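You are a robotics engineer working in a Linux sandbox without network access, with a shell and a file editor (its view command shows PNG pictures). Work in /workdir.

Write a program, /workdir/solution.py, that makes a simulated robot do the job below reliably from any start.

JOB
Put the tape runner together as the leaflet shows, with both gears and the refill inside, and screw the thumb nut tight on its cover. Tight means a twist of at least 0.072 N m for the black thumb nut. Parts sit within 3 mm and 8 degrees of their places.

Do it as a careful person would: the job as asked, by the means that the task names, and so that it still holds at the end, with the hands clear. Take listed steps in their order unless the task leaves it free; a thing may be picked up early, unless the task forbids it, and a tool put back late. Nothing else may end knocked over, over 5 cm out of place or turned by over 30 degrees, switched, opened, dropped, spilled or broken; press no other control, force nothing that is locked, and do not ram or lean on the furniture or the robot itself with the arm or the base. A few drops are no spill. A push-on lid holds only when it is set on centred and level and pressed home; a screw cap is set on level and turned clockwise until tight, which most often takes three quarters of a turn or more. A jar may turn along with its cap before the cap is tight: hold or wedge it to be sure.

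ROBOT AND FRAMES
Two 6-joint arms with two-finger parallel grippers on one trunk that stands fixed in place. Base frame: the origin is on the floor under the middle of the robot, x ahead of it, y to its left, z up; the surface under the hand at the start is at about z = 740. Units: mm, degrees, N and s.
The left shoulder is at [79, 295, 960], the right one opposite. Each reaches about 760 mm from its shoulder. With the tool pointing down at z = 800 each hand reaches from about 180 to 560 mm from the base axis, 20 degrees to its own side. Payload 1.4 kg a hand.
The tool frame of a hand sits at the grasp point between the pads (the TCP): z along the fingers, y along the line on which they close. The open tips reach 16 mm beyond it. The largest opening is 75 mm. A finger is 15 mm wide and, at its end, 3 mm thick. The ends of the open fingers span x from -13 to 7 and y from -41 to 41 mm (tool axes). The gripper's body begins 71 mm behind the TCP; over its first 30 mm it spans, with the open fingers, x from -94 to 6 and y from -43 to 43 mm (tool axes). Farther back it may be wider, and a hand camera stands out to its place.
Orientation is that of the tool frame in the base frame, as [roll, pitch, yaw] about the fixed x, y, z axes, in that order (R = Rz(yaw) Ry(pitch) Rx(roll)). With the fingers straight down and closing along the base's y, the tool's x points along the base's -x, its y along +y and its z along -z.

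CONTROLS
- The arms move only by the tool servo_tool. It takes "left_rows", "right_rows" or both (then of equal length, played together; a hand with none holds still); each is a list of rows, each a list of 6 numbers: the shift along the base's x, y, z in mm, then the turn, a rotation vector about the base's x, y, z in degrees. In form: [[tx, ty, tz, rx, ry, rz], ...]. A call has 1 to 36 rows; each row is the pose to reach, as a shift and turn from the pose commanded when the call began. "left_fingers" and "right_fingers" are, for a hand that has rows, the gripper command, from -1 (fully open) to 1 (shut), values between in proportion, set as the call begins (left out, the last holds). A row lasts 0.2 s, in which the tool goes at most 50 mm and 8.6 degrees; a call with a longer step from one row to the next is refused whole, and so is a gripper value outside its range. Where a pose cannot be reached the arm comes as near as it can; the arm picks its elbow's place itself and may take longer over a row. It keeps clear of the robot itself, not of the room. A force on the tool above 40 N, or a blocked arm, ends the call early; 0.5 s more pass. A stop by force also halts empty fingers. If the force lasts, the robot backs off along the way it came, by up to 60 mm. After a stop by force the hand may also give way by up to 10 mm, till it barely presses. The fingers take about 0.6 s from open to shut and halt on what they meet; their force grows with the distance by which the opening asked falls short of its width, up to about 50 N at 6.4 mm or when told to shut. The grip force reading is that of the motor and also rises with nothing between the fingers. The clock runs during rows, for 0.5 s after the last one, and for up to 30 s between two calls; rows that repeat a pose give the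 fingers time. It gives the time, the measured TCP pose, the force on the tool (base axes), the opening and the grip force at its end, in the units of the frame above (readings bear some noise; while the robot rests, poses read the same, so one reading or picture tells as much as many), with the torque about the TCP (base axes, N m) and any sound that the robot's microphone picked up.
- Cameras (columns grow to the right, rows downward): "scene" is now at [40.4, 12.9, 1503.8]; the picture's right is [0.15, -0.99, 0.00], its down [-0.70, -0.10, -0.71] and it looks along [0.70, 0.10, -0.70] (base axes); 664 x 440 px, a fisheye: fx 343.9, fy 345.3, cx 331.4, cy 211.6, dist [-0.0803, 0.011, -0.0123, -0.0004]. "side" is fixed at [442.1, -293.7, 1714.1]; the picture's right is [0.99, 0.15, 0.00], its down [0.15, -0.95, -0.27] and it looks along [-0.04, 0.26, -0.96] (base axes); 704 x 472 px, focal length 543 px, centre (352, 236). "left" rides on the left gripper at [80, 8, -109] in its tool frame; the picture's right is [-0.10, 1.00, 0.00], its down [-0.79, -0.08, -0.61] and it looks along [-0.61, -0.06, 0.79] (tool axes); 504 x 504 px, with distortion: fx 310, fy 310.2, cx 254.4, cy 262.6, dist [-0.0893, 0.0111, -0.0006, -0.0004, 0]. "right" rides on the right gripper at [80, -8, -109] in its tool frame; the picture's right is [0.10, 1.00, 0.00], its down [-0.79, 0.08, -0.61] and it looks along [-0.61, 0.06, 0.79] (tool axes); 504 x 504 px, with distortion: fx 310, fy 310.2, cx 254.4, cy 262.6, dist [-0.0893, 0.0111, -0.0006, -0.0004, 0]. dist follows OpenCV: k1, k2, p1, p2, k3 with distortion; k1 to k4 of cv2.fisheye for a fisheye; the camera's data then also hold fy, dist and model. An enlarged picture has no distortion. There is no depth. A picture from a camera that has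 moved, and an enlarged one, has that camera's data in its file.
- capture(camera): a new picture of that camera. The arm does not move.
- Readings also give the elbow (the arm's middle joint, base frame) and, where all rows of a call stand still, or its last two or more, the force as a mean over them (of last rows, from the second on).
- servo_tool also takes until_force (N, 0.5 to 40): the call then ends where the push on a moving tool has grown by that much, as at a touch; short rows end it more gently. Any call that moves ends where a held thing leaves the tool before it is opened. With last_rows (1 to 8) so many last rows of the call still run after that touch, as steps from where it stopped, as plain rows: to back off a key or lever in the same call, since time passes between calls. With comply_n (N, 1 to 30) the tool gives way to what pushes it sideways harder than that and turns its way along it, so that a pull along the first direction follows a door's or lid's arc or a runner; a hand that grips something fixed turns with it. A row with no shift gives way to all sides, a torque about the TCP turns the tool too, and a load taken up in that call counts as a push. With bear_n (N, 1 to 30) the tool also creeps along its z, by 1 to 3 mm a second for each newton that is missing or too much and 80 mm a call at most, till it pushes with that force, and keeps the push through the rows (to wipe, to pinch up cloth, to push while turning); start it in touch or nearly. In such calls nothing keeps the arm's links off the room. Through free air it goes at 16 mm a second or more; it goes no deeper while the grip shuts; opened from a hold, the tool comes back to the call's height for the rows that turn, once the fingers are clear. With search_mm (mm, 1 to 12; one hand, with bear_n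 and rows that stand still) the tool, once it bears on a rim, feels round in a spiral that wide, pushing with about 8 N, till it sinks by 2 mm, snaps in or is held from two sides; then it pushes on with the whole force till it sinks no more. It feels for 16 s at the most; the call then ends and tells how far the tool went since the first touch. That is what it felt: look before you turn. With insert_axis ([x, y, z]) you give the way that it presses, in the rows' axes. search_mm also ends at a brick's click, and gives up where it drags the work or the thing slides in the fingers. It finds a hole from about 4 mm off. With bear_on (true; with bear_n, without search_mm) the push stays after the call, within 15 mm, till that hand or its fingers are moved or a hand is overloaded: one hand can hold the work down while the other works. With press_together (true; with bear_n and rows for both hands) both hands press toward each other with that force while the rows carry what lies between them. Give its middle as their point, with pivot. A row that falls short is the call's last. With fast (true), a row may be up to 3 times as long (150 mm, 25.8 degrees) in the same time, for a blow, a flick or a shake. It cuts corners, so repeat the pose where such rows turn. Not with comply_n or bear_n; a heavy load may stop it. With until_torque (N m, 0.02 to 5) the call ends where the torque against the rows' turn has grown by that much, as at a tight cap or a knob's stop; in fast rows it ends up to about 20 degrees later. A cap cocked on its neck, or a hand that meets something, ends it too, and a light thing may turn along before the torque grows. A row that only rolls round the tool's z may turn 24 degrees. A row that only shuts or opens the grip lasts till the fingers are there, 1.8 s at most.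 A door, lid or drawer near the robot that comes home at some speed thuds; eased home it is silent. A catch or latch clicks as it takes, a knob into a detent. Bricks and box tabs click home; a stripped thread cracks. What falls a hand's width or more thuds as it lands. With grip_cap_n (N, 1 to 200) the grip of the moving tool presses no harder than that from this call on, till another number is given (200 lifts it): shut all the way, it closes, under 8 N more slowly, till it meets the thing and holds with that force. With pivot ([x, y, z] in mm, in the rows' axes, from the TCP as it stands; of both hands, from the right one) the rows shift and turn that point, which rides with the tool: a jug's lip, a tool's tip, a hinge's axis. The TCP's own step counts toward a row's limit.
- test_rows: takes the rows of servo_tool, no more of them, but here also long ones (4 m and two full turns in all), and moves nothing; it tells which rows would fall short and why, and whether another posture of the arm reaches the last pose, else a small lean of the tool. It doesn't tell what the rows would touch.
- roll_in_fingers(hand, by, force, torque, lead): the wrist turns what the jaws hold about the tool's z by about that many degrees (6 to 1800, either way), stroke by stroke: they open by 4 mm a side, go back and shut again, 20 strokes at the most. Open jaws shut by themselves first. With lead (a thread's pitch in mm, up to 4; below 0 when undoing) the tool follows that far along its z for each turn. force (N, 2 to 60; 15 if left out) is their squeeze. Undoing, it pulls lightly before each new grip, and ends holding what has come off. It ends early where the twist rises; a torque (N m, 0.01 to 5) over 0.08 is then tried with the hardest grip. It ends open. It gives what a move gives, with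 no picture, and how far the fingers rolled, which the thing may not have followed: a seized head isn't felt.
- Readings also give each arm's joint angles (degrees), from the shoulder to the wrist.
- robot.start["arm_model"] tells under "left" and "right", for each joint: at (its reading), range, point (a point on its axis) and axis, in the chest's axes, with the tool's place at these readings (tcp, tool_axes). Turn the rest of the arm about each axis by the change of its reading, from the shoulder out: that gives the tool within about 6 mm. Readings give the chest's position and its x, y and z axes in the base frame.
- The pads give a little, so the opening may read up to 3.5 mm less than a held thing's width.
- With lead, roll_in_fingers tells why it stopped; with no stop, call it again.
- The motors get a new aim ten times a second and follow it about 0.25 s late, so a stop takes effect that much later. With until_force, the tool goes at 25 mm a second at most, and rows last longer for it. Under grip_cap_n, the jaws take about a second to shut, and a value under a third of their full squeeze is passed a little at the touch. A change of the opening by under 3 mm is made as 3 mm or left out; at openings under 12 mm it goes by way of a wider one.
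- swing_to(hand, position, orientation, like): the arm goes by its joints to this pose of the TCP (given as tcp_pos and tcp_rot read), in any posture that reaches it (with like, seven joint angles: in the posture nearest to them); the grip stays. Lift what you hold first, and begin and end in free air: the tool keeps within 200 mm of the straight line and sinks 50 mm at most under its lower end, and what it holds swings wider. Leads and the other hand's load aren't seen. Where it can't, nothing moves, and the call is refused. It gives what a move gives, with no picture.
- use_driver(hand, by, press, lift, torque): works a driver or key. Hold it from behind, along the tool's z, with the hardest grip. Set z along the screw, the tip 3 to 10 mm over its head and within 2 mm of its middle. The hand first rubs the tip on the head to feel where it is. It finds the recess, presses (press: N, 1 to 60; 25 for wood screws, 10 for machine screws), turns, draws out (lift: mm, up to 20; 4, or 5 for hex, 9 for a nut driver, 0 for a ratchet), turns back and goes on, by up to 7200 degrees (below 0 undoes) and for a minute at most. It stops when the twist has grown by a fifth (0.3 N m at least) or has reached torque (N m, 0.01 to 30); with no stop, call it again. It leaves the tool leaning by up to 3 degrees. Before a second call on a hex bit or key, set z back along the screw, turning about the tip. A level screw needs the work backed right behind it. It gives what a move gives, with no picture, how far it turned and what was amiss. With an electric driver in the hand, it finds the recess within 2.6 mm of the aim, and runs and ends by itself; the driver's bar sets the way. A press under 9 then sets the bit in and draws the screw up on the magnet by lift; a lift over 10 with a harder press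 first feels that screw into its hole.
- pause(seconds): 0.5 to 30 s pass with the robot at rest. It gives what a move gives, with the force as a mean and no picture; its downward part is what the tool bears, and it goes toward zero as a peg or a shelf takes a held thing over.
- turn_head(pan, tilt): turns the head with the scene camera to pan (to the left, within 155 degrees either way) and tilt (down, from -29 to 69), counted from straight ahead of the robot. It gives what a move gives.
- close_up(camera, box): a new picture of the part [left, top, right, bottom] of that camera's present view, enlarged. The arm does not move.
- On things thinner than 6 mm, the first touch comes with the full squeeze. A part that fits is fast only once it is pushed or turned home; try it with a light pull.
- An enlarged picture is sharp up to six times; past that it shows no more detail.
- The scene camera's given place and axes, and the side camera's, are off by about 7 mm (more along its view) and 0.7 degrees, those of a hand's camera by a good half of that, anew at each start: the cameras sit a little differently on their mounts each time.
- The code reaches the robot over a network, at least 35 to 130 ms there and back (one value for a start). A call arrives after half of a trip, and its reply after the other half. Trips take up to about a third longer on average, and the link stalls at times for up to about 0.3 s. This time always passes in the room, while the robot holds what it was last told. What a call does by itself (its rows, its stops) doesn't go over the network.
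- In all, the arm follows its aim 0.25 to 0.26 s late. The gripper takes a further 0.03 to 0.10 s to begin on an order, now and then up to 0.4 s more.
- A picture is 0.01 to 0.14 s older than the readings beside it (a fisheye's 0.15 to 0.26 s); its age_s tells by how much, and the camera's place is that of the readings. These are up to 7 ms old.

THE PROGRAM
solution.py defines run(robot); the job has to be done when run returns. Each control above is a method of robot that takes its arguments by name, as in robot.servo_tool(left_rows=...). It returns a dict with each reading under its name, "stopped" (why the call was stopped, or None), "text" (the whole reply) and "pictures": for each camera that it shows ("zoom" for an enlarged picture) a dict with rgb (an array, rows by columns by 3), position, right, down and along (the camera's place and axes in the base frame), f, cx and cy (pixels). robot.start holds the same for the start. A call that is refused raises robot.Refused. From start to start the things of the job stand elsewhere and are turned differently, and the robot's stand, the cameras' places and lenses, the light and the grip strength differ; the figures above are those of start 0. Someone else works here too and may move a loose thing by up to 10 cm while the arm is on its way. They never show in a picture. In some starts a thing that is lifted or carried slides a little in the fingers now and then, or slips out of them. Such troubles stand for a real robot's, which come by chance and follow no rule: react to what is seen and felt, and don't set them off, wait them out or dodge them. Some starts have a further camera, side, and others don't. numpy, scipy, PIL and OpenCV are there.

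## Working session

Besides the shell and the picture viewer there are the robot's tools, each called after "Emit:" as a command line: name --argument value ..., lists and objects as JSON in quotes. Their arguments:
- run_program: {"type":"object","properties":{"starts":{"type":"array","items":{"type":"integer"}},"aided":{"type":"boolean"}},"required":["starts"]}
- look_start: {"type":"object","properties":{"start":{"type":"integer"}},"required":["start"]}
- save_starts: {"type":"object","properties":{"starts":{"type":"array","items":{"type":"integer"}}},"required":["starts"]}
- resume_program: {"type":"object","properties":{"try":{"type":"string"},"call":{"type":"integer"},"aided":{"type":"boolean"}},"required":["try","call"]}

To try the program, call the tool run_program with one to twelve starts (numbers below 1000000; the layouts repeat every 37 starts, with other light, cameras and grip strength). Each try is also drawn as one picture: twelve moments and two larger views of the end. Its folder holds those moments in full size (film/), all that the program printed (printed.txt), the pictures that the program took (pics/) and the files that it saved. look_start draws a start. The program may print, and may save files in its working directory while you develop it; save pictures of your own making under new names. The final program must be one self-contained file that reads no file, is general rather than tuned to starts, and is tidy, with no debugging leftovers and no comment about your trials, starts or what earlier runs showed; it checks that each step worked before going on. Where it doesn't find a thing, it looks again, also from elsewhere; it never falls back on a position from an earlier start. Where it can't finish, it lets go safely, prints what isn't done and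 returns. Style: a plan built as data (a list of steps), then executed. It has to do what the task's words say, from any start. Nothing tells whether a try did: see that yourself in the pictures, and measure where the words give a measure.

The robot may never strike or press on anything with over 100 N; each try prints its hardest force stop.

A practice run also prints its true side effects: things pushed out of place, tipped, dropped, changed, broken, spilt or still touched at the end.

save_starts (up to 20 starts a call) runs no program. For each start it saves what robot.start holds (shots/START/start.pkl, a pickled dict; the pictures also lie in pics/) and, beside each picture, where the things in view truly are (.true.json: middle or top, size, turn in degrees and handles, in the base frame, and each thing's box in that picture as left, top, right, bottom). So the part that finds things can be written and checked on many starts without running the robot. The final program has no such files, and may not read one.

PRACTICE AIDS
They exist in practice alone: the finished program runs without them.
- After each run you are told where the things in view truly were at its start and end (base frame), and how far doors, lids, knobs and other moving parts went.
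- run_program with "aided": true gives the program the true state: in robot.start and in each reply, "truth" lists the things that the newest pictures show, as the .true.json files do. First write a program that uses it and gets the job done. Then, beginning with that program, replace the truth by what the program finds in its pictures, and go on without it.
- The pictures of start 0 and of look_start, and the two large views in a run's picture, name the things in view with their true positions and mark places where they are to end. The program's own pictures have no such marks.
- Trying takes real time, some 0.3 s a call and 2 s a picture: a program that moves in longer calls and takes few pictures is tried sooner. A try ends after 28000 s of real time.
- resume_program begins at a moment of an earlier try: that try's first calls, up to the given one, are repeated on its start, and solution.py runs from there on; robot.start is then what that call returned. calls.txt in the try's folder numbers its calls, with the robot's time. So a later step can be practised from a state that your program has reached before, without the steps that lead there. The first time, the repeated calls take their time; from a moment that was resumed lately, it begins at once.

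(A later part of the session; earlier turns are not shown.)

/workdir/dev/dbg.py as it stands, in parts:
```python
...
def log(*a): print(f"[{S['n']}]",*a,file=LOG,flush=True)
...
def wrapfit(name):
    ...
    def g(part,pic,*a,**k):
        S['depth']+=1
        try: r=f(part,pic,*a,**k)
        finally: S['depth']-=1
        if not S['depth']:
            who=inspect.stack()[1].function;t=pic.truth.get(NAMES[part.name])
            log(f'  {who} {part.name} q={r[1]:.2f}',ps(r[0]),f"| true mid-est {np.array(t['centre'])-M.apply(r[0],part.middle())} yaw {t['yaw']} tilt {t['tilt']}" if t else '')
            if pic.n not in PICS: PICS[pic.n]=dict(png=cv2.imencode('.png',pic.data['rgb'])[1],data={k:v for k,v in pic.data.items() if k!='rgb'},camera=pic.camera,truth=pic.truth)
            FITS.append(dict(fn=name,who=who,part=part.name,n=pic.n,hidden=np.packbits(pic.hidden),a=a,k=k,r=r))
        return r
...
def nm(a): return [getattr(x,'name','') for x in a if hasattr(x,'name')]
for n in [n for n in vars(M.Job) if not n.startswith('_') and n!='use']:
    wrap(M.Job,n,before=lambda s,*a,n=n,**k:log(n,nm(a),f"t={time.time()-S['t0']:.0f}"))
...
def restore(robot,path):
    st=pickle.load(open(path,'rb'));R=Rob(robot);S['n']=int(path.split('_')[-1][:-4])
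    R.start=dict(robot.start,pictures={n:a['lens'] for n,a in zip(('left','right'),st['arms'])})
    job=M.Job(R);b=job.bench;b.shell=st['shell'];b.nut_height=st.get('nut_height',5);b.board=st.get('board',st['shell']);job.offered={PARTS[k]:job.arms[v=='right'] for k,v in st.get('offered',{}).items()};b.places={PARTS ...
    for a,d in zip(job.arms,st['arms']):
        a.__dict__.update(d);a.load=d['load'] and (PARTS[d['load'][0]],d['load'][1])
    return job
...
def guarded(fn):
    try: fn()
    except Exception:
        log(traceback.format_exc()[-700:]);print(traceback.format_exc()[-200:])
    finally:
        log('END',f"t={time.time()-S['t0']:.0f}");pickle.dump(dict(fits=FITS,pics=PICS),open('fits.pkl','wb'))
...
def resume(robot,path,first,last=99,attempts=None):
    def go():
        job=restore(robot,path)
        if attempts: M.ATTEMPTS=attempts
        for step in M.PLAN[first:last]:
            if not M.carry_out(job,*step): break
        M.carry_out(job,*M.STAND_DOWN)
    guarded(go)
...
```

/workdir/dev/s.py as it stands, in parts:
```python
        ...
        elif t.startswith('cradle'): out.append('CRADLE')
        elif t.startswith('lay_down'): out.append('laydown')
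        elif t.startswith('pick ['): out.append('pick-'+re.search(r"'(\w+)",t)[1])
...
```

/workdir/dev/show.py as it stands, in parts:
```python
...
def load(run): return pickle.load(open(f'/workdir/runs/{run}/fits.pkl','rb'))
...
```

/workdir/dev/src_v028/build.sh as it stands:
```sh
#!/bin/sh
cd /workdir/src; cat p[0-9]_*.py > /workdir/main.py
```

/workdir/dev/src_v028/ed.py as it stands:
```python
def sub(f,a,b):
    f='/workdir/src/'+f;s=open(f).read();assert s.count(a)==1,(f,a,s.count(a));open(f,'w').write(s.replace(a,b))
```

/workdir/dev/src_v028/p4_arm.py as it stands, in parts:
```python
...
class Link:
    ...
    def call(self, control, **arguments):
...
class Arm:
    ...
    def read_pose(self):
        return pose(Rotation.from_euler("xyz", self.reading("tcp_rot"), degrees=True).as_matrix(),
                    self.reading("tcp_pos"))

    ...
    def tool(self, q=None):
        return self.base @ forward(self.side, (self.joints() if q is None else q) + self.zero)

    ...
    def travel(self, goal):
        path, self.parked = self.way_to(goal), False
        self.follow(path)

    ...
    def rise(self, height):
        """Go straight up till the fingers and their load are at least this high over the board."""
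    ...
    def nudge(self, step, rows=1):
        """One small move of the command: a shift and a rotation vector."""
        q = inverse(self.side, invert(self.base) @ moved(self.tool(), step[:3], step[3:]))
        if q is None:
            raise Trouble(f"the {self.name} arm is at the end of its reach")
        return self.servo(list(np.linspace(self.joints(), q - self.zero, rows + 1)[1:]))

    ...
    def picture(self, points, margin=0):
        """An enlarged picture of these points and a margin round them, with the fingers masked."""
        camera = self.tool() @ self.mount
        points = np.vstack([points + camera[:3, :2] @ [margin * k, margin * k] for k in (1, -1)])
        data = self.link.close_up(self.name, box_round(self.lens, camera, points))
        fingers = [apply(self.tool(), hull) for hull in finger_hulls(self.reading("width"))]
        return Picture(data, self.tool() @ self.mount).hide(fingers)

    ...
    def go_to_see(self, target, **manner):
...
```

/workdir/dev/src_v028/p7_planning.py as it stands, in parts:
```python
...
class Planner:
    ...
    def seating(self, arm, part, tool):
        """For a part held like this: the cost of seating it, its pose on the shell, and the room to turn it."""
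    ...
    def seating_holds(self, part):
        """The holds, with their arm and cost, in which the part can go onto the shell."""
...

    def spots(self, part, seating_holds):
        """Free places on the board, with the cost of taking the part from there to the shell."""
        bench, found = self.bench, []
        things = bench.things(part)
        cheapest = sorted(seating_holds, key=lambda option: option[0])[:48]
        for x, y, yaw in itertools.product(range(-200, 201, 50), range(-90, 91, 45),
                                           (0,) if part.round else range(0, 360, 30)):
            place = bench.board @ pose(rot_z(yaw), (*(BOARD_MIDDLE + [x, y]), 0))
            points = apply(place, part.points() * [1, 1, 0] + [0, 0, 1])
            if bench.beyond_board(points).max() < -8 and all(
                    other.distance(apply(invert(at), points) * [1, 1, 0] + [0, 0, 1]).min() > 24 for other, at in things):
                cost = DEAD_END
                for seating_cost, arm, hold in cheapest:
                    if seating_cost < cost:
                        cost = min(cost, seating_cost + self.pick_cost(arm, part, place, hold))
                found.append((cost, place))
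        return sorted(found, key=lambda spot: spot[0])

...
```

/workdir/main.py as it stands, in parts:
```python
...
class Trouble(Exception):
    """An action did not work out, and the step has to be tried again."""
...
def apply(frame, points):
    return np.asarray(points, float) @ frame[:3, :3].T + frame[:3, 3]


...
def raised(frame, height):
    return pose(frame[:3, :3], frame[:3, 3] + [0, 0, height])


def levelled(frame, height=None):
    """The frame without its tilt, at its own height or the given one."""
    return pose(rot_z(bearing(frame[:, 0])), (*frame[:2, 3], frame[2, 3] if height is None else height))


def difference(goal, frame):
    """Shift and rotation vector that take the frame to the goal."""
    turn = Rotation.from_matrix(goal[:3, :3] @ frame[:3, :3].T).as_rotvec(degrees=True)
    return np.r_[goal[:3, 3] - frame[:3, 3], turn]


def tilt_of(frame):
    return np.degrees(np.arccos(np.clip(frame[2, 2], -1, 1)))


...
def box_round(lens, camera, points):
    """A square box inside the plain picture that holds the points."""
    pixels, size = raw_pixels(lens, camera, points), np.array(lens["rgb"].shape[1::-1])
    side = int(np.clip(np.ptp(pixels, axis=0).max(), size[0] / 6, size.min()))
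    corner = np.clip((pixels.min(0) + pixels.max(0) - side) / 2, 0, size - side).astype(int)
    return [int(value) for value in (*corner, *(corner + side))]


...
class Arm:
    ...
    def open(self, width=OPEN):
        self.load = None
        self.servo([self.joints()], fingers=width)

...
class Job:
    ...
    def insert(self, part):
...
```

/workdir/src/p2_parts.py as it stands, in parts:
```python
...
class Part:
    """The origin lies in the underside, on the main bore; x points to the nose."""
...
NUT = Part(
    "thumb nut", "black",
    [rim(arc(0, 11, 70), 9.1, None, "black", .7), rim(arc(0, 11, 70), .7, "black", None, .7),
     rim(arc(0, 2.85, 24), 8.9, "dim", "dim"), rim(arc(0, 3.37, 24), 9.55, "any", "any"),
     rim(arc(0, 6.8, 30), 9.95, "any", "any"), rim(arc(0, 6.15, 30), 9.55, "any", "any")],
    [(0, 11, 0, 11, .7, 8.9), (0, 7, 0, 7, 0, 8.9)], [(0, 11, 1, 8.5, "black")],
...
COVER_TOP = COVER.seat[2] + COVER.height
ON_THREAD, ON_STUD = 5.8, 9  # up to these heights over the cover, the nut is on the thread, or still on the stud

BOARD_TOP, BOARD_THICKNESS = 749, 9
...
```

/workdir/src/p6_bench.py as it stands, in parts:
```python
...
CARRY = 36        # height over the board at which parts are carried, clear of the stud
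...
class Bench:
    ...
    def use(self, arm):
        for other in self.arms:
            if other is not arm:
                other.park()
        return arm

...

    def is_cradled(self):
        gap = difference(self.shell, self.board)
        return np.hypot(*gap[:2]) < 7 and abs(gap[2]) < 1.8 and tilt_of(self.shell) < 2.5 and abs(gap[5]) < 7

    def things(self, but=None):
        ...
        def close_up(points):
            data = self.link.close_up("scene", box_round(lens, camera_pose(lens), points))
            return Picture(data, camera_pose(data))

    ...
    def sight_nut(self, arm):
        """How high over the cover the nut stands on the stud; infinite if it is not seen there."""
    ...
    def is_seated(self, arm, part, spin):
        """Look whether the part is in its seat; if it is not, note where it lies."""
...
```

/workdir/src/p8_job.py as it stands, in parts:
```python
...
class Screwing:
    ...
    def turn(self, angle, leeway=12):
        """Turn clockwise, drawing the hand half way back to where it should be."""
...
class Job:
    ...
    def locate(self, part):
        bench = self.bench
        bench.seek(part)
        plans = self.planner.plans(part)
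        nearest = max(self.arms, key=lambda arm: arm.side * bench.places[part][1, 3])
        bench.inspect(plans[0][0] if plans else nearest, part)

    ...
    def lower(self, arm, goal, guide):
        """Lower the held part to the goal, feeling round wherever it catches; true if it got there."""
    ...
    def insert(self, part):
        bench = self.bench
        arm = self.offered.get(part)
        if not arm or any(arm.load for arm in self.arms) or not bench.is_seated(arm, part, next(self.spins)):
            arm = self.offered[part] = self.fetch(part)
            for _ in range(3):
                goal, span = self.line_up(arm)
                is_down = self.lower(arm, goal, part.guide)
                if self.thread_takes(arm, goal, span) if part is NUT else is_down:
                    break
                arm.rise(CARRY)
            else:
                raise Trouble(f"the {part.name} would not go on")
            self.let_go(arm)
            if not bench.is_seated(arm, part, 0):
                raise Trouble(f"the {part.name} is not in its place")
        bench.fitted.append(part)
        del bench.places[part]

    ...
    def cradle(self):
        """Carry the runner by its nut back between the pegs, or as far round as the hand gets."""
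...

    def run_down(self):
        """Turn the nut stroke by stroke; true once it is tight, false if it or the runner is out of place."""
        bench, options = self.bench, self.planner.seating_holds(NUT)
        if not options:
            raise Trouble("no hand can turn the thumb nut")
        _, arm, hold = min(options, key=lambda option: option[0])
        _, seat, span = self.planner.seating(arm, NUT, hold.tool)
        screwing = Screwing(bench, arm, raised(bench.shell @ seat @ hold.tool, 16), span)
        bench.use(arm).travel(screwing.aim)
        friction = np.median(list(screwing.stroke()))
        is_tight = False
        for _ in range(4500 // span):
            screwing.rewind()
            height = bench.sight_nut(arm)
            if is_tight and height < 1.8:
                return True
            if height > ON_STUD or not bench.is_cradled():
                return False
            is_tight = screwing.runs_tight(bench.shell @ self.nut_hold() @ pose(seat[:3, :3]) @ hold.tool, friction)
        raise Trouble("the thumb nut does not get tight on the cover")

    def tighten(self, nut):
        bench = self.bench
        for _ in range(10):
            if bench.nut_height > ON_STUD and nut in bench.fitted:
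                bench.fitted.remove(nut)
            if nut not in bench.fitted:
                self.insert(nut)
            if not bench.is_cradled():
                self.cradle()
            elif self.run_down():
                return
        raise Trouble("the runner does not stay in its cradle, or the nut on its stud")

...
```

Emit:
resume_program --try "028_start4" --call 439 --aided true

```text
start 4: the program ran to its end; ended at 936 s after 315 calls; force stops 0; side effects: none; picture: runs/031_start4/film.png
truly, at the start (base frame, mm): large red gear middle [416.0, 164.0, 756.0], turned -86.0 degrees; small blue gear middle [388.0, 13.0, 756.0], turned -145.0 degrees; tape refill middle [556.0, 297.0, 754.0], turned 114.0 degrees; teal runner cover middle [622.0, -13.0, 758.0], turned -110.0 degrees; black thumb nut middle [538.0, -35.0, 754.0], turned 10.0 degrees; runner parts board middle [495.0, 80.0, 747.0], turned -90.0 degrees; grey runner shell middle [530.0, 76.0, 762.0], turned -90.0 degrees; foam sticker f middle [640.0, -423.0, 754.0], turned -90.0 degrees; red foam heart middle [637.0, -489.0, 754.0], turned -90.0 degrees
truly, at the end (base frame, mm): tape refill middle [531.0, 64.0, 760.0], turned -93.0 degrees; teal runner cover middle [531.0, 72.0, 760.0], turned -92.0 degrees; black thumb nut middle [532.0, 99.0, 774.0], turned 59.0 degrees; red foam heart middle [637.0, -489.0, 754.0], turned -90.0 degrees; foam sticker f middle [640.0, -423.0, 754.0], turned -90.0 degrees; foam sticker o middle [640.0, -555.0, 754.0], turned -90.0 degrees
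```

```bash
cd /workdir; python3 dev/s.py 031; sed 's/| true mid-est/| T/; s/  */ /g' runs/031_start4/dbg.txt | cut -c1-130 | sed -n '9,50p'; grep twist runs/031_start4/dbg.txt | awk 'NR>14' | sed 's/[][]/ /g' | awk '{printf "%s(%.0f,%.0f|%s) ", $3,$6,$7,$12} NR%6==0{print ""}' | head -8
cat > solution.py <<'E'
import sys; sys.path.insert(0,'/workdir/dev')
from dbg import *
M.ON_THREAD=-9
def run(robot): resume(robot,'/workdir/runs/028_start15/state_360.pkl',5,6,attempts=2)
E
```

```text
031_start4 Sl/180/10 4.7/.85 CRADLE l8/15 w21.1 lower9T 5.5/.95 CRADLE l77/4 w19.8 lower11T 4.5/.94 Sl/180/10 5.2/.92 l71/10 w19.5 4.5/.91 l69/10 w20.8 3.4/.88 l70/10 w20.5 3.4/.85 l69/10 w20.8 2.7/.87 l69/10 w21.1 2.9/.81 l69/10 w20.8 inf/.10 3.2/.75 Sl/180/10 2.4/.83 l69/10 w20.1 2.2/.83 l69/10 w20.8 1.8/.81 l69/10 w21.1 1.0/.73 l69/10 w20.1 0.2/.77 l69/10 w20.5 0.7/.72 l69/10 w20.8 tw0.175 -0.4/.74 l68/10 w20.8 tw0.280 TIGHT-0.055 0.3/.60 OK@751
      END 754 t=1111
[446] twist 0.050 at 170 [ 0.6 0.7 -2.8] 74.7 [-7.7 3. -0.9]
[449] sight_shell cover q=0.12 [519.6 109.3 751.3] yaw -88.6 tilt 0.0 | T [35.7 26.5 5.9] yaw 8.0 tilt 7
[449] sight_shell cover q=0.13 [519.6 109.3 751.3] yaw -91.7 tilt 0.0 | T [37.2 26.5 5.9] yaw 8.0 tilt 7
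[450] sight_shell cover q=0.94 [520.6 108.9 754.4] yaw 8.4 tilt 5.7 | T [ 8.6 -4.4 0.5] yaw 8.0 tilt 7
[451] NUT h=4.7 q=0.85 ([527.0, 103.0, 782.0], 58.0, 7) ([556.0, 108.0, 766.0], 8.0, 7)
[451] cradle [] t=261
[451] nut_hold [] t=261
[451] nut_hold [] t=261
[451] nut_hold [] t=261
[451] nut_hold [] t=261
[451] nut_hold [] t=261
[451] nut_hold [] t=261
[451] nut_hold [] t=261
[451] nut_hold [] t=261
[451] nut_hold [] t=261
[451] nut_hold [] t=261
[451] nut_hold [] t=261
[451] nut_hold [] t=261
[451] nut_hold [] t=261
[451] nut_hold [] t=261
[451] nut_hold [] t=261
[451] nut_hold [] t=261
[451] nut_hold [] t=261
[451] nut_hold [] t=261
[451] nut_hold [] t=261
[451] nut_hold [] t=261
[451] nut_hold [] t=261
[451] nut_hold [] t=261
[451] nut_hold [] t=261
[451] nut_hold [] t=261
[451] nut_hold [] t=261
[451] nut_hold [] t=261
[451] nut_hold [] t=261
[451] nut_hold [] t=261
[451] nut_hold [] t=261
[451] nut_hold [] t=261
[451] nut_hold [] t=261
[451] nut_hold [] t=261
[451] nut_hold [] t=261
[451] nut_hold [] t=261
[451] nut_hold [] t=261
[451] nut_hold [] t=261
-0.010(-2,2|5.9) 0.090(-1,3|4.7) 0.070(1,3|5.4) 0.100(2,3|3.8) -0.020(-0,1|3.7) 0.090(0,2|3.9) 
0.050(0,2|4.8) 0.080(0,2|2.8) 0.080(1,2|4.4) 0.110(2,2|3.) 0.020(1,1|4.1) 0.070(1,2|3.9) 
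0.070(2,2|3.1) 0.090(2,2|4.9) 0.110(3,2|2.9) 0.060(3,1|3.5) 0.010(-0,1|3.4) 0.030(-1,1|2.) 
0.040(-0,1|5.5) 0.080(0,1|4.2) 0.110(1,2|4.3) 0.070(2,1|4.1) 0.070(0,1|4.7) -0.040(0,1|4.5) 
0.070(0,2|5.3) 0.040(1,2|4.7) 0.030(2,2|5.4) 0.080(3,1|5.7) 0.050(-0,2|4.2) 0.100(-1,4|5.2) 
0.010(-1,2|5.4) 0.020(2,2|5.5) 0.100(2,1|4.6) 0.080(1,2|4.2) 0.020(-0,-3|0.4) 0.040(-2,1|-0.3) 
0.080(2,3|-1.2) 0.100(2,1|-0.3) 0.060(1,-0|-0.1) 0.050(0,-0|-0.5) 0.090(-0,-0|4.3) 0.060(-0,1|3.8) 
0.090(-0,1|4.7) 0.070(0,1|4.3) 0.130(1,1|5.9) 0.040(2,1|4.) 0.020(-0,2|3.3) 0.090(0,3|4.1) 
```

Emit:
resume_program --try "028_start15" --call 360 --aided true

```text
start 15: the program ran to its end; ended at 484 s after 61 calls; force stops 0; side effects: none; picture: runs/032_start15/film.png
truly, at the start (base frame, mm): large red gear middle [410.0, 95.0, 756.0], turned -123.0 degrees; small blue gear middle [390.0, -288.0, 747.0], turned -12.0 degrees; tape refill middle [621.0, 132.0, 754.0], turned 92.0 degrees; teal runner cover middle [572.0, -240.0, 758.0], turned 34.0 degrees; black thumb nut middle [462.0, -31.0, 754.0], turned 63.0 degrees; runner parts board middle [495.0, -20.0, 747.0], turned -90.0 degrees; grey runner shell middle [530.0, -24.0, 762.0], turned -90.0 degrees
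truly, at the end (base frame, mm): large red gear middle [531.0, 3.0, 758.0], turned -76.0 degrees; small blue gear middle [530.0, -28.0, 758.0], turned 122.0 degrees; tape refill middle [530.0, -33.0, 760.0], turned -92.0 degrees; teal runner cover middle [529.0, -25.0, 763.0], turned -93.0 degrees; black thumb nut middle [530.0, 3.0, 779.0], turned 16.0 degrees; foam sticker f middle [640.0, -523.0, 754.0], turned -90.0 degrees; red foam heart middle [637.0, -589.0, 754.0], turned -90.0 degrees
```

```bash
cd /workdir; sed 's/| true mid-est/| T/; s/  */ /g' runs/031_start4/dbg.txt | grep -v -E "nut_hold|twist|nudge" | cut -c1-130 | sed -n '10,34p'; grep -B6 -A6 "h=inf" runs/031_start4/dbg.txt | grep -v nut_hold| cut -c1-150; echo; sed 's/| true mid-est/| T/; s/  */ /g' runs/032_start15/dbg.txt | cut -c1-130 | sed -n '/thread_takes/,$p'
```

```text
[458] HOLD l8/15
[459] shut 21.1
[461] lower ['left'] t=290
[463] settle [-0.2 0.4 -0.9 0.3 -0.2 0.1]
[470] lower -> True
[476] sight_shell cover q=0.24 [522.1 107.9 751.2] yaw -89.6 tilt 0.0 | T [ 8.7 -7.1 4. ] yaw -88.0 tilt 4
[476] sight_shell cover q=0.31 [521.6 107.9 751.2] yaw -87.1 tilt 0.0 | T [ 8. -7.1 4. ] yaw -88.0 tilt 4
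[477] sight_shell cover q=0.96 [521.4 107. 753. ] yaw -87.7 tilt 4.1 | T [ 8.9 -6.7 0.7] yaw -88.0 tilt 4
[478] NUT h=5.5 q=0.95 ([529.0, 102.0, 781.0], -39.0, 4) ([531.0, 73.0, 764.0], -88.0, 4)
[478] SEATED thumb nut True
[478] cradle [] t=318
[487] settle [-0.2 0.2 0.9 -0.1 -0.2 0.2]
[487] HOLD l77/4
[488] shut 19.8
[490] lower ['left'] t=336
[493] settle [ 0.4 0. 0. -0. -0.3 0.1]
[501] lower -> True
[508] sight_shell cover q=0.98 [521.1 109.8 750.9] yaw -89.7 tilt 0.1 | T [ 8.8 -6.9 0.3] yaw -90.0 tilt 0
[509] NUT h=4.5 q=0.94 ([529.0, 103.0, 779.0], -37.0, 0) ([530.0, 75.0, 760.0], -90.0, 0)
[509] SEATED thumb nut True
[509] run_down [] t=367
[509] SCREW left 180 lean 10
[519] sight_shell cover q=1.00 [523.5 106.7 751.6] yaw -89.6 tilt 0.1 | T [ 6.3 -3.9 -0.4] yaw -90.0 tilt 0
[520] NUT h=5.2 q=0.92 ([529.0, 103.0, 779.0], -37.0, 0) ([530.0, 75.0, 760.0], -90.0, 0)
[525] settle [ 0.3 -0.5 0.2 0.1 -0.3 -0.3]
[607]     twist 0.100  at 57 [-0.7  3.6 -1. ] 20.8 [-11.7   5.3   5.2]
[608]     twist 0.010  at 85 [-1.   2.3  0.5] 20.8 [-9.9  5.6  5.4]
[609]     twist 0.020  at 113 [1.6 1.5 0.2] 19.8 [-5.2  3.5  5.5]
[610]     twist 0.100  at 142 [ 1.5  1.1 -0.2] 19.8 [-6.4  3.3  4.6]
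[611]     twist 0.080  at 170 [ 1.2  1.7 -0.6] 19.8 [-11.4   4.7   4.2]
[614]   sight_shell cover q=0.91 [524.7 106.7 751.8] yaw -90.3 tilt 0.1 | true mid-est [ 5.4 -4.8 -0.6] yaw -91.0 tilt 0
[615]   NUT h=inf q=0.10 ([531.0, 101.0, 777.0], 11.0, 0) ([530.0, 74.0, 760.0], -91.0, 0)
[615] insert ['thumb nut'] t=725
[619]   sight_shell cover q=0.97 [522.4 109.  751.1] yaw -90.5 tilt 0.0 | true mid-est [ 7.9 -7.1  0.1] yaw -91.0 tilt 0
[620]   NUT h=3.2 q=0.75 ([531.0, 101.0, 777.0], 11.0, 0) ([530.0, 74.0, 760.0], -91.0, 0)
[620]   SEATED thumb nut True
[620] run_down [] t=729
[620]   SCREW left 180 lean 10

[387] thread_takes ['left'] t=357
[387] SCREW left 60 lean 18
[389] twist 0.050 at 25 [-1.3 -0.8 -0.4] 19.8 [ 4.3 -3.1 6.4]
[390] twist 0.090 at 50 [ 0.3 -0.4 -0. ] 19.8 [-13. 6.7 4.3]
[391] sight_shell cover q=0.26 [538.8 7.3 751.2] yaw -89.5 tilt 0.0 | T [-10. -2.5 4. ] yaw -93.0 tilt 4
[391] sight_shell cover q=0.46 [538.2 7.5 751.2] yaw -93.2 tilt 0.0 | T [-7.7 -2.7 4. ] yaw -93.0 tilt 4
[392] sight_shell cover q=0.89 [538.8 7.1 752.3] yaw -93.7 tilt 3.3 | T [-7.6 -2.7 2. ] yaw -93.0 tilt 4
[393] NUT h=4.1 q=0.32 ([531.0, 4.0, 779.0], 16.0, 1) ([529.0, -23.0, 764.0], -93.0, 4)
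[396] sight_shell cover q=0.29 [537.2 8.8 751.1] yaw -92.9 tilt 0.0 | T [-8.8 -3. 16.1] yaw -92.0 tilt 2
[396] sight_shell cover q=0.06 [540. 7.8 751.2] yaw -96.5 tilt 0.0 | T [-9.8 -2.1 16. ] yaw -92.0 tilt 2
[397] sight_shell cover q=0.90 [537.6 7.9 766.8] yaw -93.2 tilt 2.1 | T [-9.1 -2.4 -0.6] yaw -92.0 tilt 2
[397] lower ['left'] t=381
[398] nudge [ 1.1 -0.9 -1.9 -0.4 -0.5 0.2] -> [-2.1 0.8 6.7 0.3 0.8 -0.2] [12.3 -7.5 -1. ]
[399] nudge [ 1.8 -0.7 2. -0.3 -0.6 0.2] -> [-1.9 0.6 4.8 -0. 0.2 -0.2] [-0.4 -0.3 -0.9]
[400] nudge [ 1.6 -0.5 3.6 0. -0.2 0.2] -> [ 2.3 -2.1 15.2 -0.5 -0.6 -0.1] [-12.1 8.6 -1.4]
[401] nudge [-1.9 1.8 -5. 0.4 0.5 0.1] -> [-0.8 0.3 8.5 0.2 0.3 0.1] [11.3 -6.7 -2.2]
[402] nudge [ 0.7 -0.3 0.4 -0.1 -0.3 -0. ] -> [-1. 0.5 7. 0.2 0.4 0. ] [-2.8 1.6 -0.6]
[403] nudge [ 0.8 -0.4 1.7 -0.2 -0.3 -0. ] -> [-0.5 0.5 7.7 0.1 0.2 0. ] [-11.8 7.1 -0.9]
[404] nudge [ 0.4 -0.5 1.1 -0.1 -0.2 -0. ] -> [-0.3 0.4 6.8 -0. 0. 0.1] [-7.7 5.1 -0.8]
[404] settle [ 0.3 -0.4 2.2 0. -0. -0.1]
[405] nudge [ 0.1 -0.2 -3. 0. -0. -0. ] -> [ 1. -0.5 8.9 -0.3 -0.3 0.1] [-2.1 2.5 -0.4]
[406] nudge [-0.5 0.3 -3. 0.1 0.2 -0.1] -> [-0.2 0.4 3.4 -0.1 -0. 0.1] [-3.5 1.8 -1. ]
[407] nudge [ 0.1 -0.2 -3. 0. 0. -0. ] -> [ 0.4 0. 1.5 -0.2 -0.2 0.1] [ 2.5 -1.3 -1.3]
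[408] nudge [-0.1 -0. -3. 0. 0. -0. ] -> [ 1.3 0. 1.3 -0.1 -0.3 0.1] [-10.6 7.2 -1. ]
[409] nudge [-0.2 -0. -3. 0. 0. -0. ] -> [ 1.5 -0.1 0.9 -0.1 -0.3 0.1] [-3.1 1.2 0. ]
[410] nudge [0. 0. 5.5 0. 0. 0. ] -> [ 0.4 0.5 1.1 0. -0.2 0.1] [-0.3 0.4 -1.3]
[410] lower -> True
[410] TAKES True
[410] let_go ['left'] t=405
[416] sight_shell cover q=0.57 [540.6 8. 751.3] yaw -92.1 tilt 0.1 | T [-10.6 -5.2 2.9] yaw -93.0 tilt 3
[416] sight_shell cover q=0.56 [540.3 8. 751.3] yaw -90.9 tilt 0.0 | T [-10.8 -5.2 2.9] yaw -93.0 tilt 3
[417] sight_shell cover q=0.83 [538.6 7.9 753.9] yaw -93.1 tilt 2.9 | T [-8. -5.6 -0.9] yaw -93.0 tilt 3
[418] NUT h=3.8 q=0.46 ([530.0, 3.0, 779.0], 16.0, 0) ([529.0, -25.0, 763.0], -93.0, 3)
[418] SEATED thumb nut True
[418] STATE start the thumb nut on the stud
[421] END t=415
```

```bash
cd /workdir; sed 's/| true mid-est/| T/; s/  */ /g' runs/032_start15/dbg.txt | cut -c1-130 | sed -n '/line_up/,/thread_takes/p'; sed -i "s/n!='use'\]/n not in('use','nut_hold')]/" dev/dbg.py; python3 dev/show.py 032_start15 sight_shell 393 418 031_start4 614 615
```

```text
[374] line_up ['left'] t=340
[376] sight_shell cover q=0.96 [538.1 8.5 750.9] yaw -89.7 tilt 0.2 | T [-8.2 -4.6 0.3] yaw -89.0 tilt 0
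[379] sight_load thumb nut q=0.65 [539. 7.6 785.7] yaw -0.0 tilt 0.5 | T [-9.9 -2.6 0.9] yaw 63.0 tilt 2
[379] sight_load thumb nut q=0.69 [538. 7.6 786.5] yaw 5.4 tilt 0.8 | T [-9. -2.7 0.1] yaw 63.0 tilt 2
[379] in hand [ 3.8 -0.2 17.9] up [-17.4 0.1] x -0.2
[380] sight_shell cover q=0.94 [539.1 7.2 751.2] yaw -89.6 tilt 0.1 | T [-9.4 -3.3 0.1] yaw -89.0 tilt 0
[380] lower ['left'] t=347
[381] nudge [ 0.2 -0.5 -4.9 0.4 0.2 0.4] -> [ 0.9 -0.1 7.6 0.2 -0. 0.2] [ 9.5 -6.7 -0.2]
[382] nudge [-0.7 0.1 -0.1 -0.2 0. -0.1] -> [-0.3 0.7 1.6 0.3 0. 0.2] [ 4.5 -3. 0.6]
[382] settle [ 0.3 -0.7 5.9 -0.3 -0. -0.2]
[383] nudge [ 0.1 -0.4 -3. -0.1 -0. -0.1] -> [-0.1 0.2 1.6 0.2 -0. 0.1] [ 5.7 -4.3 2.1]
[384] nudge [ 0.1 -0.1 -3. -0.1 0. -0.1] -> [-0.8 0.2 0.6 0.3 0.1 0.2] [-5.9 3.9 0.9]
[385] nudge [ 0.1 -0. -3. -0. -0. -0. ] -> [-0.6 -0. 0.9 0.2 -0. 0.1] [ 4.1 -3. 2.1]
[386] nudge [ 0.1 0. -2.7 -0. 0. -0. ] -> [ 0.1 -0.5 1.2 0.2 -0.1 0.1] [ 4.1 -2.5 4.7]
[387] nudge [0. 0. 6.8 0. 0. 0. ] -> [-1.1 -0. 0.9 0.2 0.1 0.1] [-6.8 4.3 -1.2]
[387] lower -> True
[387] thread_takes ['left'] t=357
```

View /workdir/v/f.png

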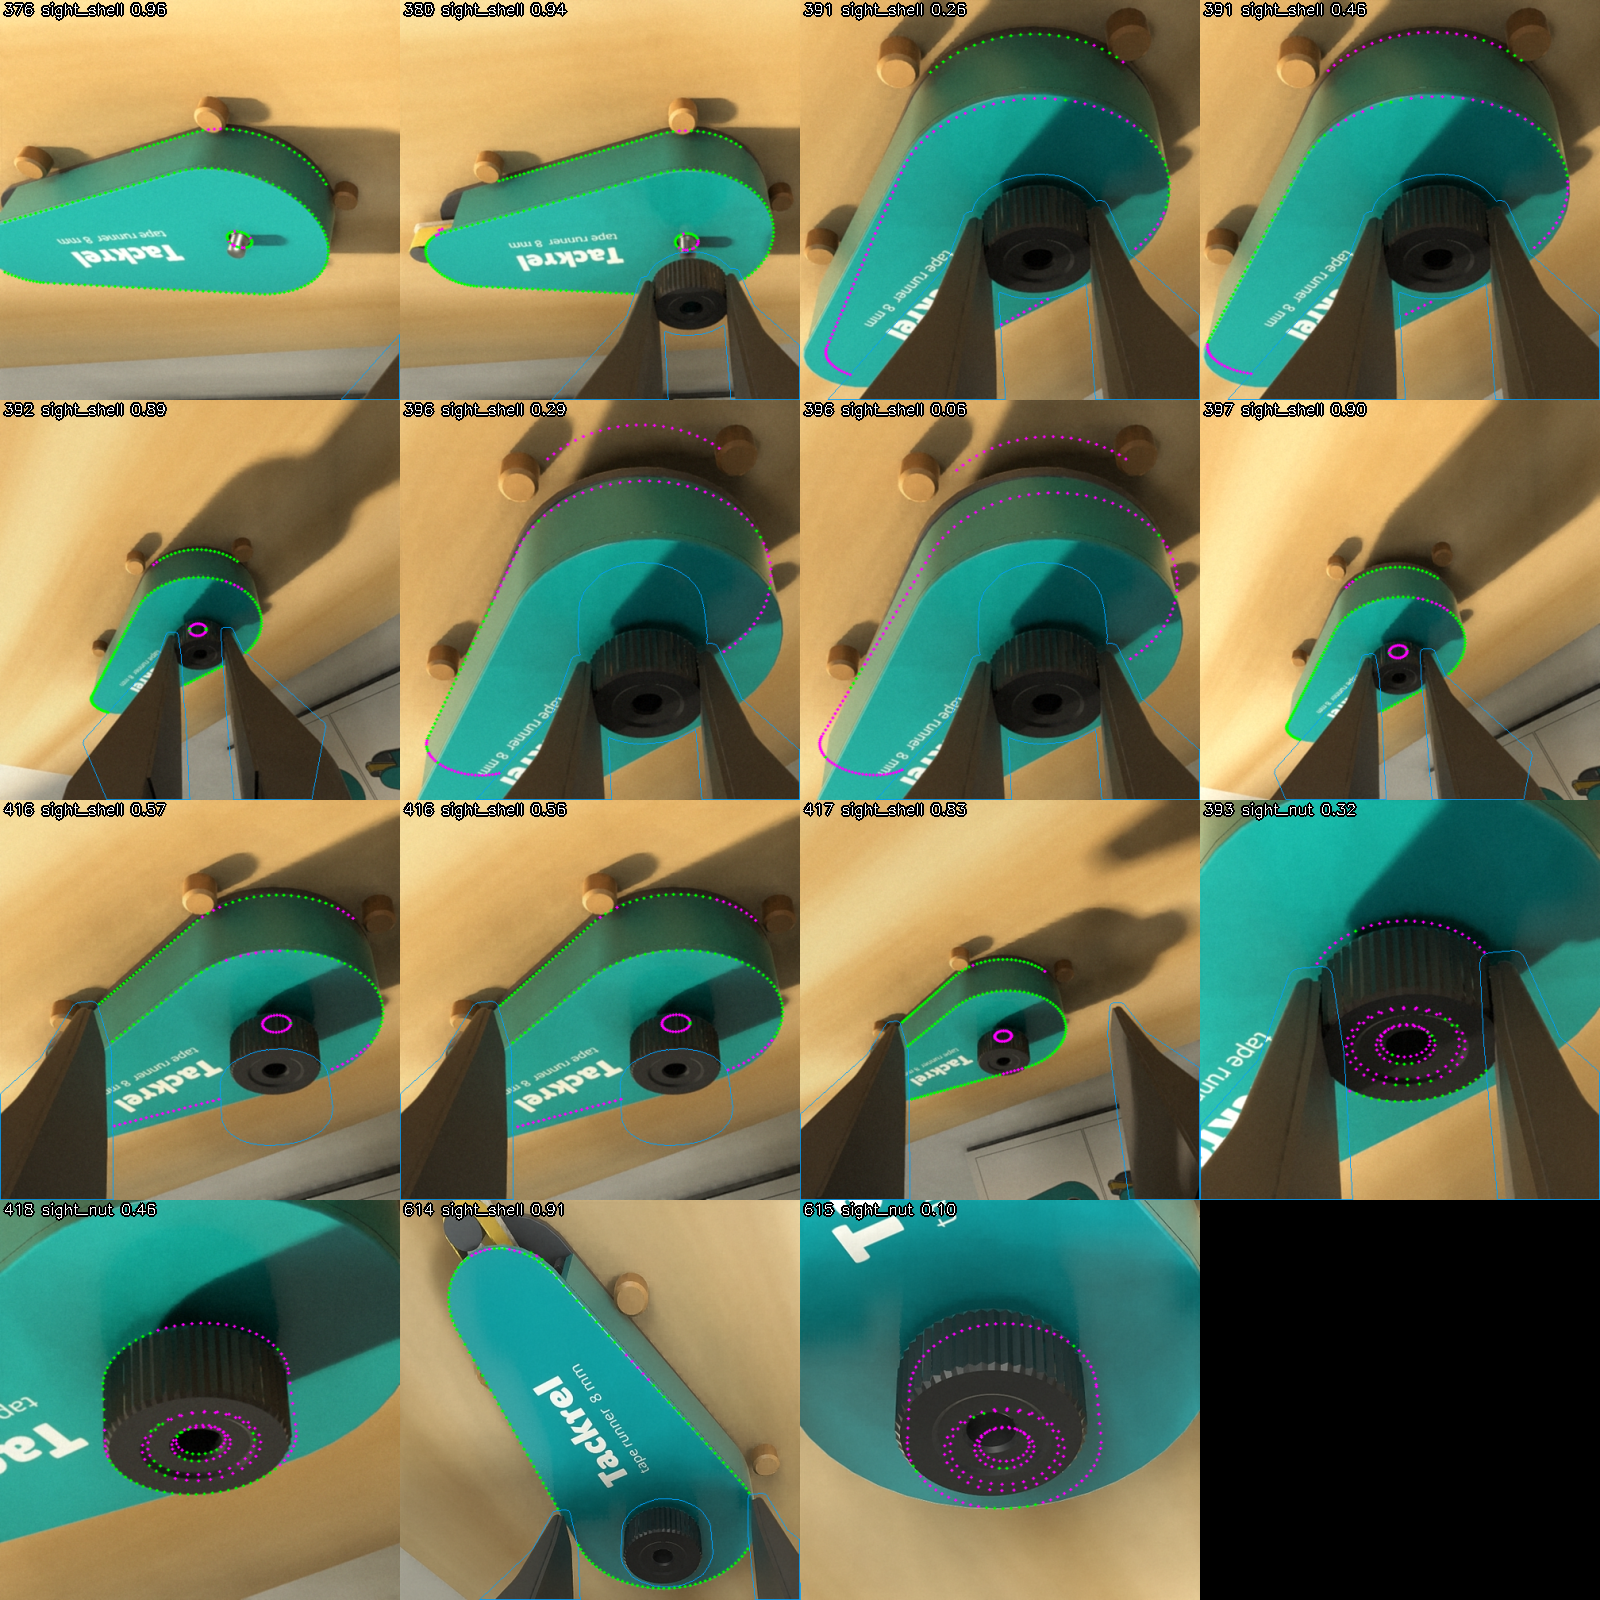

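```bash
cd /workdir; cat > dev/drift.py <<'E'
import sys;sys.path.insert(0,'/workdir/dev')
from show import *
np.set_printoptions(precision=2,suppress=True)
for run in sys.argv[1:]:
    D=load(run);P=D['pics'];out=[]
    for n in sorted(P):
        if n+1 in P and np.allclose(P[n]['camera'],P[n+1]['camera']):
            out.append((np.linalg.norm(np.array(P[n]['data']['position'])-P[n+1]['data']['position']).round(2),n,P[n]['data'].get('age_s')))
    print(run,len(out),[(float(a),b,c) for a,b,c in sorted(out)[::-1][:7]])
E
python3 dev/drift.py 031_start4 028_start15 028_start82 028_start6; grep -E "^61[0-6] " runs/031_start4/calls.txt; python3 - <<'E'
import pickle
D=pickle.load(open('/workdir/runs/031_start4/fits.pkl','rb'));print(D['pics'][614]['data']);print(D['pics'][615]['data'])
E
```

```text
031_start4 21 [(2.37, 614, 0.048), (1.28, 550, 0.052), (1.06, 708, 0.044), (0.65, 584, 0.038), (0.62, 690, 0.038), (0.54, 519, 0.029), (0.37, 649, 0.031)]
028_start15 62 [(1.28, 359, 0.037), (1.05, 713, 0.044), (0.67, 549, 0.042), (0.6, 446, 0.048), (0.51, 778, 0.039), (0.47, 614, 0.023), (0.41, 495, 0.048)]
028_start82 31 [(0.73, 192, 0.023), (0.65, 492, 0.028), (0.65, 387, 0.038), (0.42, 416, 0.031), (0.3, 455, 0.022), (0.22, 543, 0.051), (0.22, 403, 0.02)]
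028_start6 30 [(2.0, 522, 0.05), (0.75, 117, 0.024), (0.71, 461, 0.027), (0.62, 169, 0.027), (0.55, 217, 0.048), (0.52, 195, 0.025), (0.46, 87, 0.045)]
610 734.0 s servo_tool
611 735.5 s servo_tool
612 737.0 s servo_tool
613 742.4 s servo_tool
614 742.5 s close_up
615 742.6 s close_up
616 743.7 s servo_tool
{'position': array([481.2,   3.6, 886.7]), 'right': array([-0.8827,  0.4691, -0.0284]), 'down': array([0.2974, 0.6044, 0.739 ]), 'along': array([ 0.3638,  0.644 , -0.673 ]), 'f': 702.9, 'cx': 336.5, 'cy': 470.6, 'age_s': 0.048}
{'position': array([479.7,   2. , 885.8]), 'right': array([-0.8811,  0.4724, -0.0252]), 'down': array([0.3018, 0.6026, 0.7388]), 'along': array([ 0.3642,  0.6433, -0.6735]), 'f': 1708.1, 'cx': 262.6, 'cy': 335.6, 'age_s': 0.025}
```

```bash
cd /workdir/src; cat > /tmp/e.py <<'E'
import sys,re;sys.path.insert(0,'/workdir/src')
from ed import sub
sub('p4_arm.py',"""        data = self.link.close_up(self.name, box_round(self.lens, camera, points))
""","""        for _ in range(3):
            data = self.link.close_up(self.name, box_round(self.lens, camera, points))
            if np.linalg.norm(data["position"] - (self.read_pose() @ self.drawn_mount)[:3, 3]) < .45:
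                break
            self.link.call("pause", seconds=.5)
""")
sub('p4_arm.py',"with the fingers masked.","taken at rest, with the fingers masked.")
sub('p2_parts.py',"ON_THREAD, ON_STUD =",'''NOSE = Part("cover's nose", "teal", [], [], grip_floor=.5, seat=(52, 0, COVER_TOP))
ON_THREAD, ON_STUD =''')
sub('p7_planning.py',"    def spots(self,",'''    def best_seating(self, part):
        """For a part on the shell: the best arm and hold, the part's pose to begin with, and the room to turn."""
        options = self.seating_holds(part)
        if not options:
            raise Trouble(f"no hand gets at the {part.name}")
        _, arm, hold = min(options, key=lambda option: option[0])
        return arm, hold, *self.seating(arm, part, hold.tool)[1:]

    def spots(self,''')
sub('p8_job.py',"""        bench, options = self.bench, self.planner.seating_holds(NUT)
        if not options:
            raise Trouble("no hand can turn the thumb nut")
        _, arm, hold = min(options, key=lambda option: option[0])
        _, seat, span = self.planner.seating(arm, NUT, hold.tool)
""","""        bench = self.bench
        arm, hold, seat, span = self.planner.best_seating(NUT)
""")
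sub('p8_job.py',"    def run_down(self):",'''    def press_nose(self):
        """Rub the cover's nose down with the shut fingers, where it has ridden up on a peg or on the shell's lip."""
        bench = self.bench
        bench.shell = levelled(bench.shell, BOARD_TOP)
        arm, hold, seat, _ = self.planner.best_seating(NOSE)
        goal = bench.shell @ seat @ hold.tool
        bench.use(arm).rise(CARRY + 4)
        arm.travel(raised(goal, 22))
        arm.open(0)
        self.lower(arm, raised(goal, -2), 8)
        arm.rise(CARRY + 4)
        bench.is_seated(arm, NUT, 0)

    def run_down(self):''')
sub('p8_job.py',"""        for _ in range(10):
            if bench.nut_height""","""        remedies = itertools.cycle((self.press_nose, self.cradle))
        for _ in range(10):
            if bench.nut_height""")
sub('p8_job.py',"""            if not bench.is_cradled():
                self.cradle()
            elif self.run_down():
                return
""","""            if not bench.is_over_cradle():
                self.cradle()
            elif not bench.is_cradled():
                next(remedies)()
            elif self.run_down():
                return
""")
sub('p6_bench.py',"""    def is_cradled(self):
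        gap = difference(self.shell, self.board)
        return np.hypot(*gap[:2]) < 7 and abs(gap[2]) < 1.8 and tilt_of(self.shell) < 2.5 and abs(gap[5]) < 7
""","""    def is_over_cradle(self):
        gap = difference(self.shell, self.board)
        return np.hypot(*gap[:2]) < 8 and abs(gap[5]) < 7

    def is_cradled(self):
        return self.is_over_cradle() and tilt_of(self.shell) < 2 and apply(self.shell, NOSE.seat)[2] < BOARD_TOP + COVER_TOP + 2.5
""")
sub('../dev/s.py',"        elif t.startswith('lay_down')","        elif t.startswith('press_nose'): out.append('NOSE')\n        elif t.startswith('lay_down')")
E
python3 /tmp/e.py; sh build.sh; cd ..; cat > solution.py <<'E'
import sys; sys.path.insert(0,'/workdir/dev')
from dbg import *
def go(robot):
    job=restore(robot,'/workdir/runs/032_start15/state_418.pkl');b=job.bench;arm=job.arms[0]
    for spin in (-60,60):
        if arm.go_to_see(M.apply(b.shell,(40,0,8)),spin=spin,lean=25,clearance=42): b.sight_nut(arm)
    for step in ([3,0,0],[-3,0,0],[0,3,0],[0,-3,0],[0,0,4],[0,0,-4],[0,0,-4],[2,-2,0]):
        T=arm.tool();arm.nudge(np.r_[step,0,0,0]);out=[M.difference(arm.tool(),T)[:3]]
        for k in range(3): job.link.call('pause',seconds=.5);out.append(M.difference(arm.tool(),T)[:3])
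        log('creep',step,*out)
    log('cradled',b.is_over_cradle(),b.is_cradled())
    job.press_nose();log('cradled',b.is_over_cradle(),b.is_cradled())
    if not b.is_cradled(): job.cradle();log('cradled',b.is_over_cradle(),b.is_cradled())
def run(robot): guarded(lambda:go(robot))
E
```

```text
(no output)
```

Emit:
resume_program --try "032_start15" --call 418 --aided true

```text
start 15: the program ran to its end; ended at 589 s after 103 calls; force stops 0; side effects: none; picture: runs/033_start15/film.png
truly, at the start (base frame, mm): large red gear middle [410.0, 95.0, 756.0], turned -123.0 degrees; small blue gear middle [390.0, -288.0, 747.0], turned -12.0 degrees; tape refill middle [621.0, 132.0, 754.0], turned 92.0 degrees; teal runner cover middle [572.0, -240.0, 758.0], turned 34.0 degrees; black thumb nut middle [462.0, -31.0, 754.0], turned 63.0 degrees; runner parts board middle [495.0, -20.0, 747.0], turned -90.0 degrees; grey runner shell middle [530.0, -24.0, 762.0], turned -90.0 degrees
truly, at the end (base frame, mm): tape refill middle [530.0, -33.0, 760.0], turned -92.0 degrees; teal runner cover middle [530.0, -26.0, 760.0], turned -91.0 degrees; black thumb nut middle [530.0, 3.0, 779.0], turned 17.0 degrees; runner parts board middle [495.0, -20.0, 747.0], turned -90.0 degrees; grey runner shell middle [530.0, -25.0, 762.0], turned -91.0 degrees; tape runner leaflet middle [783.0, 63.0, 873.0], turned -93.0 degrees
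```

```bash
cd /workdir; sed 's/| true mid-est/| T/; s/  */ /g' runs/033_start15/dbg.txt | cut -c1-130 | cut -d' ' -f1-22; python3 dev/show.py 033_start15 sight_shell
```

```text
[426] sight_shell cover q=0.49 [539.7 7.3 751.3] yaw -93.2 tilt 0.0 | T [-9.2 -4.5 2.9] yaw -93.0 tilt 3
[426] sight_shell cover q=0.49 [539.7 7.3 751.3] yaw -93.2 tilt 0.0 | T [-9.2 -4.5 2.9] yaw -93.0 tilt 3
[432] sight_shell cover q=0.96 [539.4 7. 753.8] yaw -93.1 tilt 2.4 | T [-8.9 -4.6 -0.8] yaw -93.0 tilt 3
[438] NUT h=4.6 q=0.39 ([530.0, 3.0, 779.0], 16.0, 0) ([529.0, -25.0, 763.0], -93.0, 3)
[442] sight_shell cover q=0.46 [540.8 7.7 751.2] yaw -91.6 tilt 0.1 | T [-11. -4.9 2.9] yaw -93.0 tilt 3
[442] sight_shell cover q=0.46 [540.9 4.4 751.4] yaw -90.0 tilt 0.1 | T [-11.9 -1.6 2.7] yaw -93.0 tilt 3
[443] sight_shell cover q=0.92 [539.3 6.1 753.7] yaw -91.9 tilt 2.1 | T [-9.2 -3.6 -0.3] yaw -93.0 tilt 3
[444] NUT h=3.7 q=0.56 ([530.0, 3.0, 779.0], 16.0, 0) ([529.0, -25.0, 763.0], -93.0, 3)
[448] creep [3, 0, 0] [ 2.3 -1.1 2.9] [ 2.5 -0.9 3.3] [ 2.5 -0.9 3.3] [ 2.6 -0.9 3.4]
[452] creep [-3, 0, 0] [-2.1 1. -2.5] [-2.1 1.1 -2.6] [-2.1 1.1 -2.5] [-2.1 1.1 -2.5]
[456] creep [0, 3, 0] [-1.9 2.4 -1.3] [-2. 2.4 -1.5] [-2. 2.4 -1.5] [-2. 2.5 -1.5]
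[460] creep [0, -3, 0] [ 2. -1.4 2.8] [ 2.1 -1.4 2.9] [ 2.1 -1.5 3. ] [ 2.1 -1.5 3.
[464] creep [0, 0, 4] [ 0.3 -0.4 2. ] [ 0.3 -0.4 1.8] [ 0.3 -0.4 1.9] [ 0.4 -0.4 1.8]
[468] creep [0, 0, -4] [ 0.2 -0.1 -0.1] [1. 0.7 0.5] [1. 0.7 0.5] [1. 0.7 0.5]
[472] creep [0, 0, -4] [ 0.9 -0.5 -1.1] [ 0.9 -0.5 -1. ] [ 0.8 -0.5 -1. ] [ 0.8 -0.5
[476] creep [2, -2, 0] [ 2.1 -1.3 -0.2] [ 2.2 -1.4 0.1] [ 2.2 -1.4 0.1] [ 2.2 -1.4 0.1]
[476] cradled True False
[476] press_nose [] t=120
[484] lower ['right'] t=131
[485] nudge [ 0.3 0.3 -5. 0.5 -0.3 -0.3] -> [ 1.8 1.1 20.3 -0.1 -0.3 -0.1] [-0.3 -0.3 0.6]
[486] nudge [-1.5 -1. -5. 0. 0.2 0.1] -> [-0.7 -0.5 13.2 -0.2 -0. -0.1] [ 8. 6.6 -0.6]
[487] nudge [ 0.6 0.4 -1.1 0.1 0. 0.1] -> [-0.4 0.3 10.7 0. -0.1 0.3] [ 8.6 7.9 -2.4]
[487] settle [ 0.4 -0.3 1.3 -0. 0.1 -0.3]
[488] nudge [ 0.2 -0.1 -3. -0. 0. -0.1] -> [-0.3 0.3 9.3 0.1 -0.1 0.3] [ 1.9 1.3 -0.3]
[489] nudge [ 0.2 -0.2 -3. -0. 0.1 -0.2] -> [-0.1 0.4 7.4 0.1 -0.1 0. ] [-3.3 -2.2 0.7]
[490] nudge [ 0.1 -0.2 -3. -0. 0. -0. ] -> [ 0.4 0.8 4.4 0. -0. 0. ] [0.5 1. 0.8]
[491] nudge [-0.1 -0.1 -3. -0. 0. -0. ] -> [ 0.8 1.2 3.9 0.1 -0.1 0.1] [-0.1 -0.8 0.6]
[492] nudge [-0.1 -0.2 -3. -0. 0. -0. ] -> [ 1. 1.3 3.7 0.1 -0.2 0. ] [1.2 0.7 2.3]
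[493] nudge [-0.1 -0.2 -3. -0. 0. -0. ] -> [ 0.9 1.3 3.5 0.1 -0.2 0. ] [1.4 2. 3.6]
[494] nudge [-2.4 0.5 0. -0. 0. 1. ] -> [ 0.8 0.8 2.8 0.1 -0.5 0.7] [-1.2 -0.1 3.1]
[495] nudge [ 3.8 -2.6 0. -0. 0.1 -2.2] -> [ 1.7 0.8 3.3 -0.1 -0.4 -0.7] [-5.9 -3.5 3.9]
[496] nudge [-3.7 3.8 0. 0. 0.1 0.7] -> [ 1.5 1. 3.8 -0.1 -0.4 -0.8] [-1. -0.1 3.4]
[497] nudge [ 1.5 -5.6 0. 0. 0.1 2.1] -> [ 1.1 1.3 3.4 0. -0.8 1.8] [3.1 3.5 3.1]
[498] nudge [-0.2 5.8 0. -0. 0.2 -2.8] -> [ 1. 1.6 3.3 -0.1 -0. -1. ] [-7. -5.5 2.7]
[499] nudge [-2.6 -6.6 0. 0. 0. 0.2] -> [ 0.7 1.2 3.2 0.3 -0.7 -1. ] [1.4 1.1 2.7]
[500] nudge [ 4.5 5.1 0. -0.1 0.2 3. ] -> [ 1.5 1.8 3. -0.5 -0.2 1.8] [2. 2.6 2.8]
[501] nudge [-7. -4.2 0. 0.1 0. -2.9] -> [ 0.1 0.3 3.3 0.2 -0.9 -0.4] [-0.7 0.2 1.7]
[502] nudge [ 7.7 1.3 0. -0.1 0.2 -0.8] -> [ 1.6 1.2 3.3 -0.2 0. -0.9] [-4.3 -0.5 2.2]
[503] nudge [-8.2 1.1 0. 0.1 -0. 3.5] -> [ 0.3 0.8 2.9 0.2 -0.8 1.7] [-8.1 -6.5 2.2]
[504] nudge [ 3.8 -1.4 6.1 0. 0. -1.8] -> [-1.1 0.1 3.2 -0.1 0.3 0.2] [-9. -6.6 1. ]
[504] lower -> True
[515] sight_shell cover q=0.88 [539.3 5.6 751.4] yaw -91.3 tilt 0.1 | T [-8.7 -3.8 -0.2] yaw -91.0 tilt 0
[521] NUT h=5.7 q=0.57 ([530.0, 3.0, 779.0], 17.0, 0) ([530.0, -26.0, 760.0], -91.0, 0)
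[521] SEATED thumb nut True
[521] cradled True True
[521] END t=248
```

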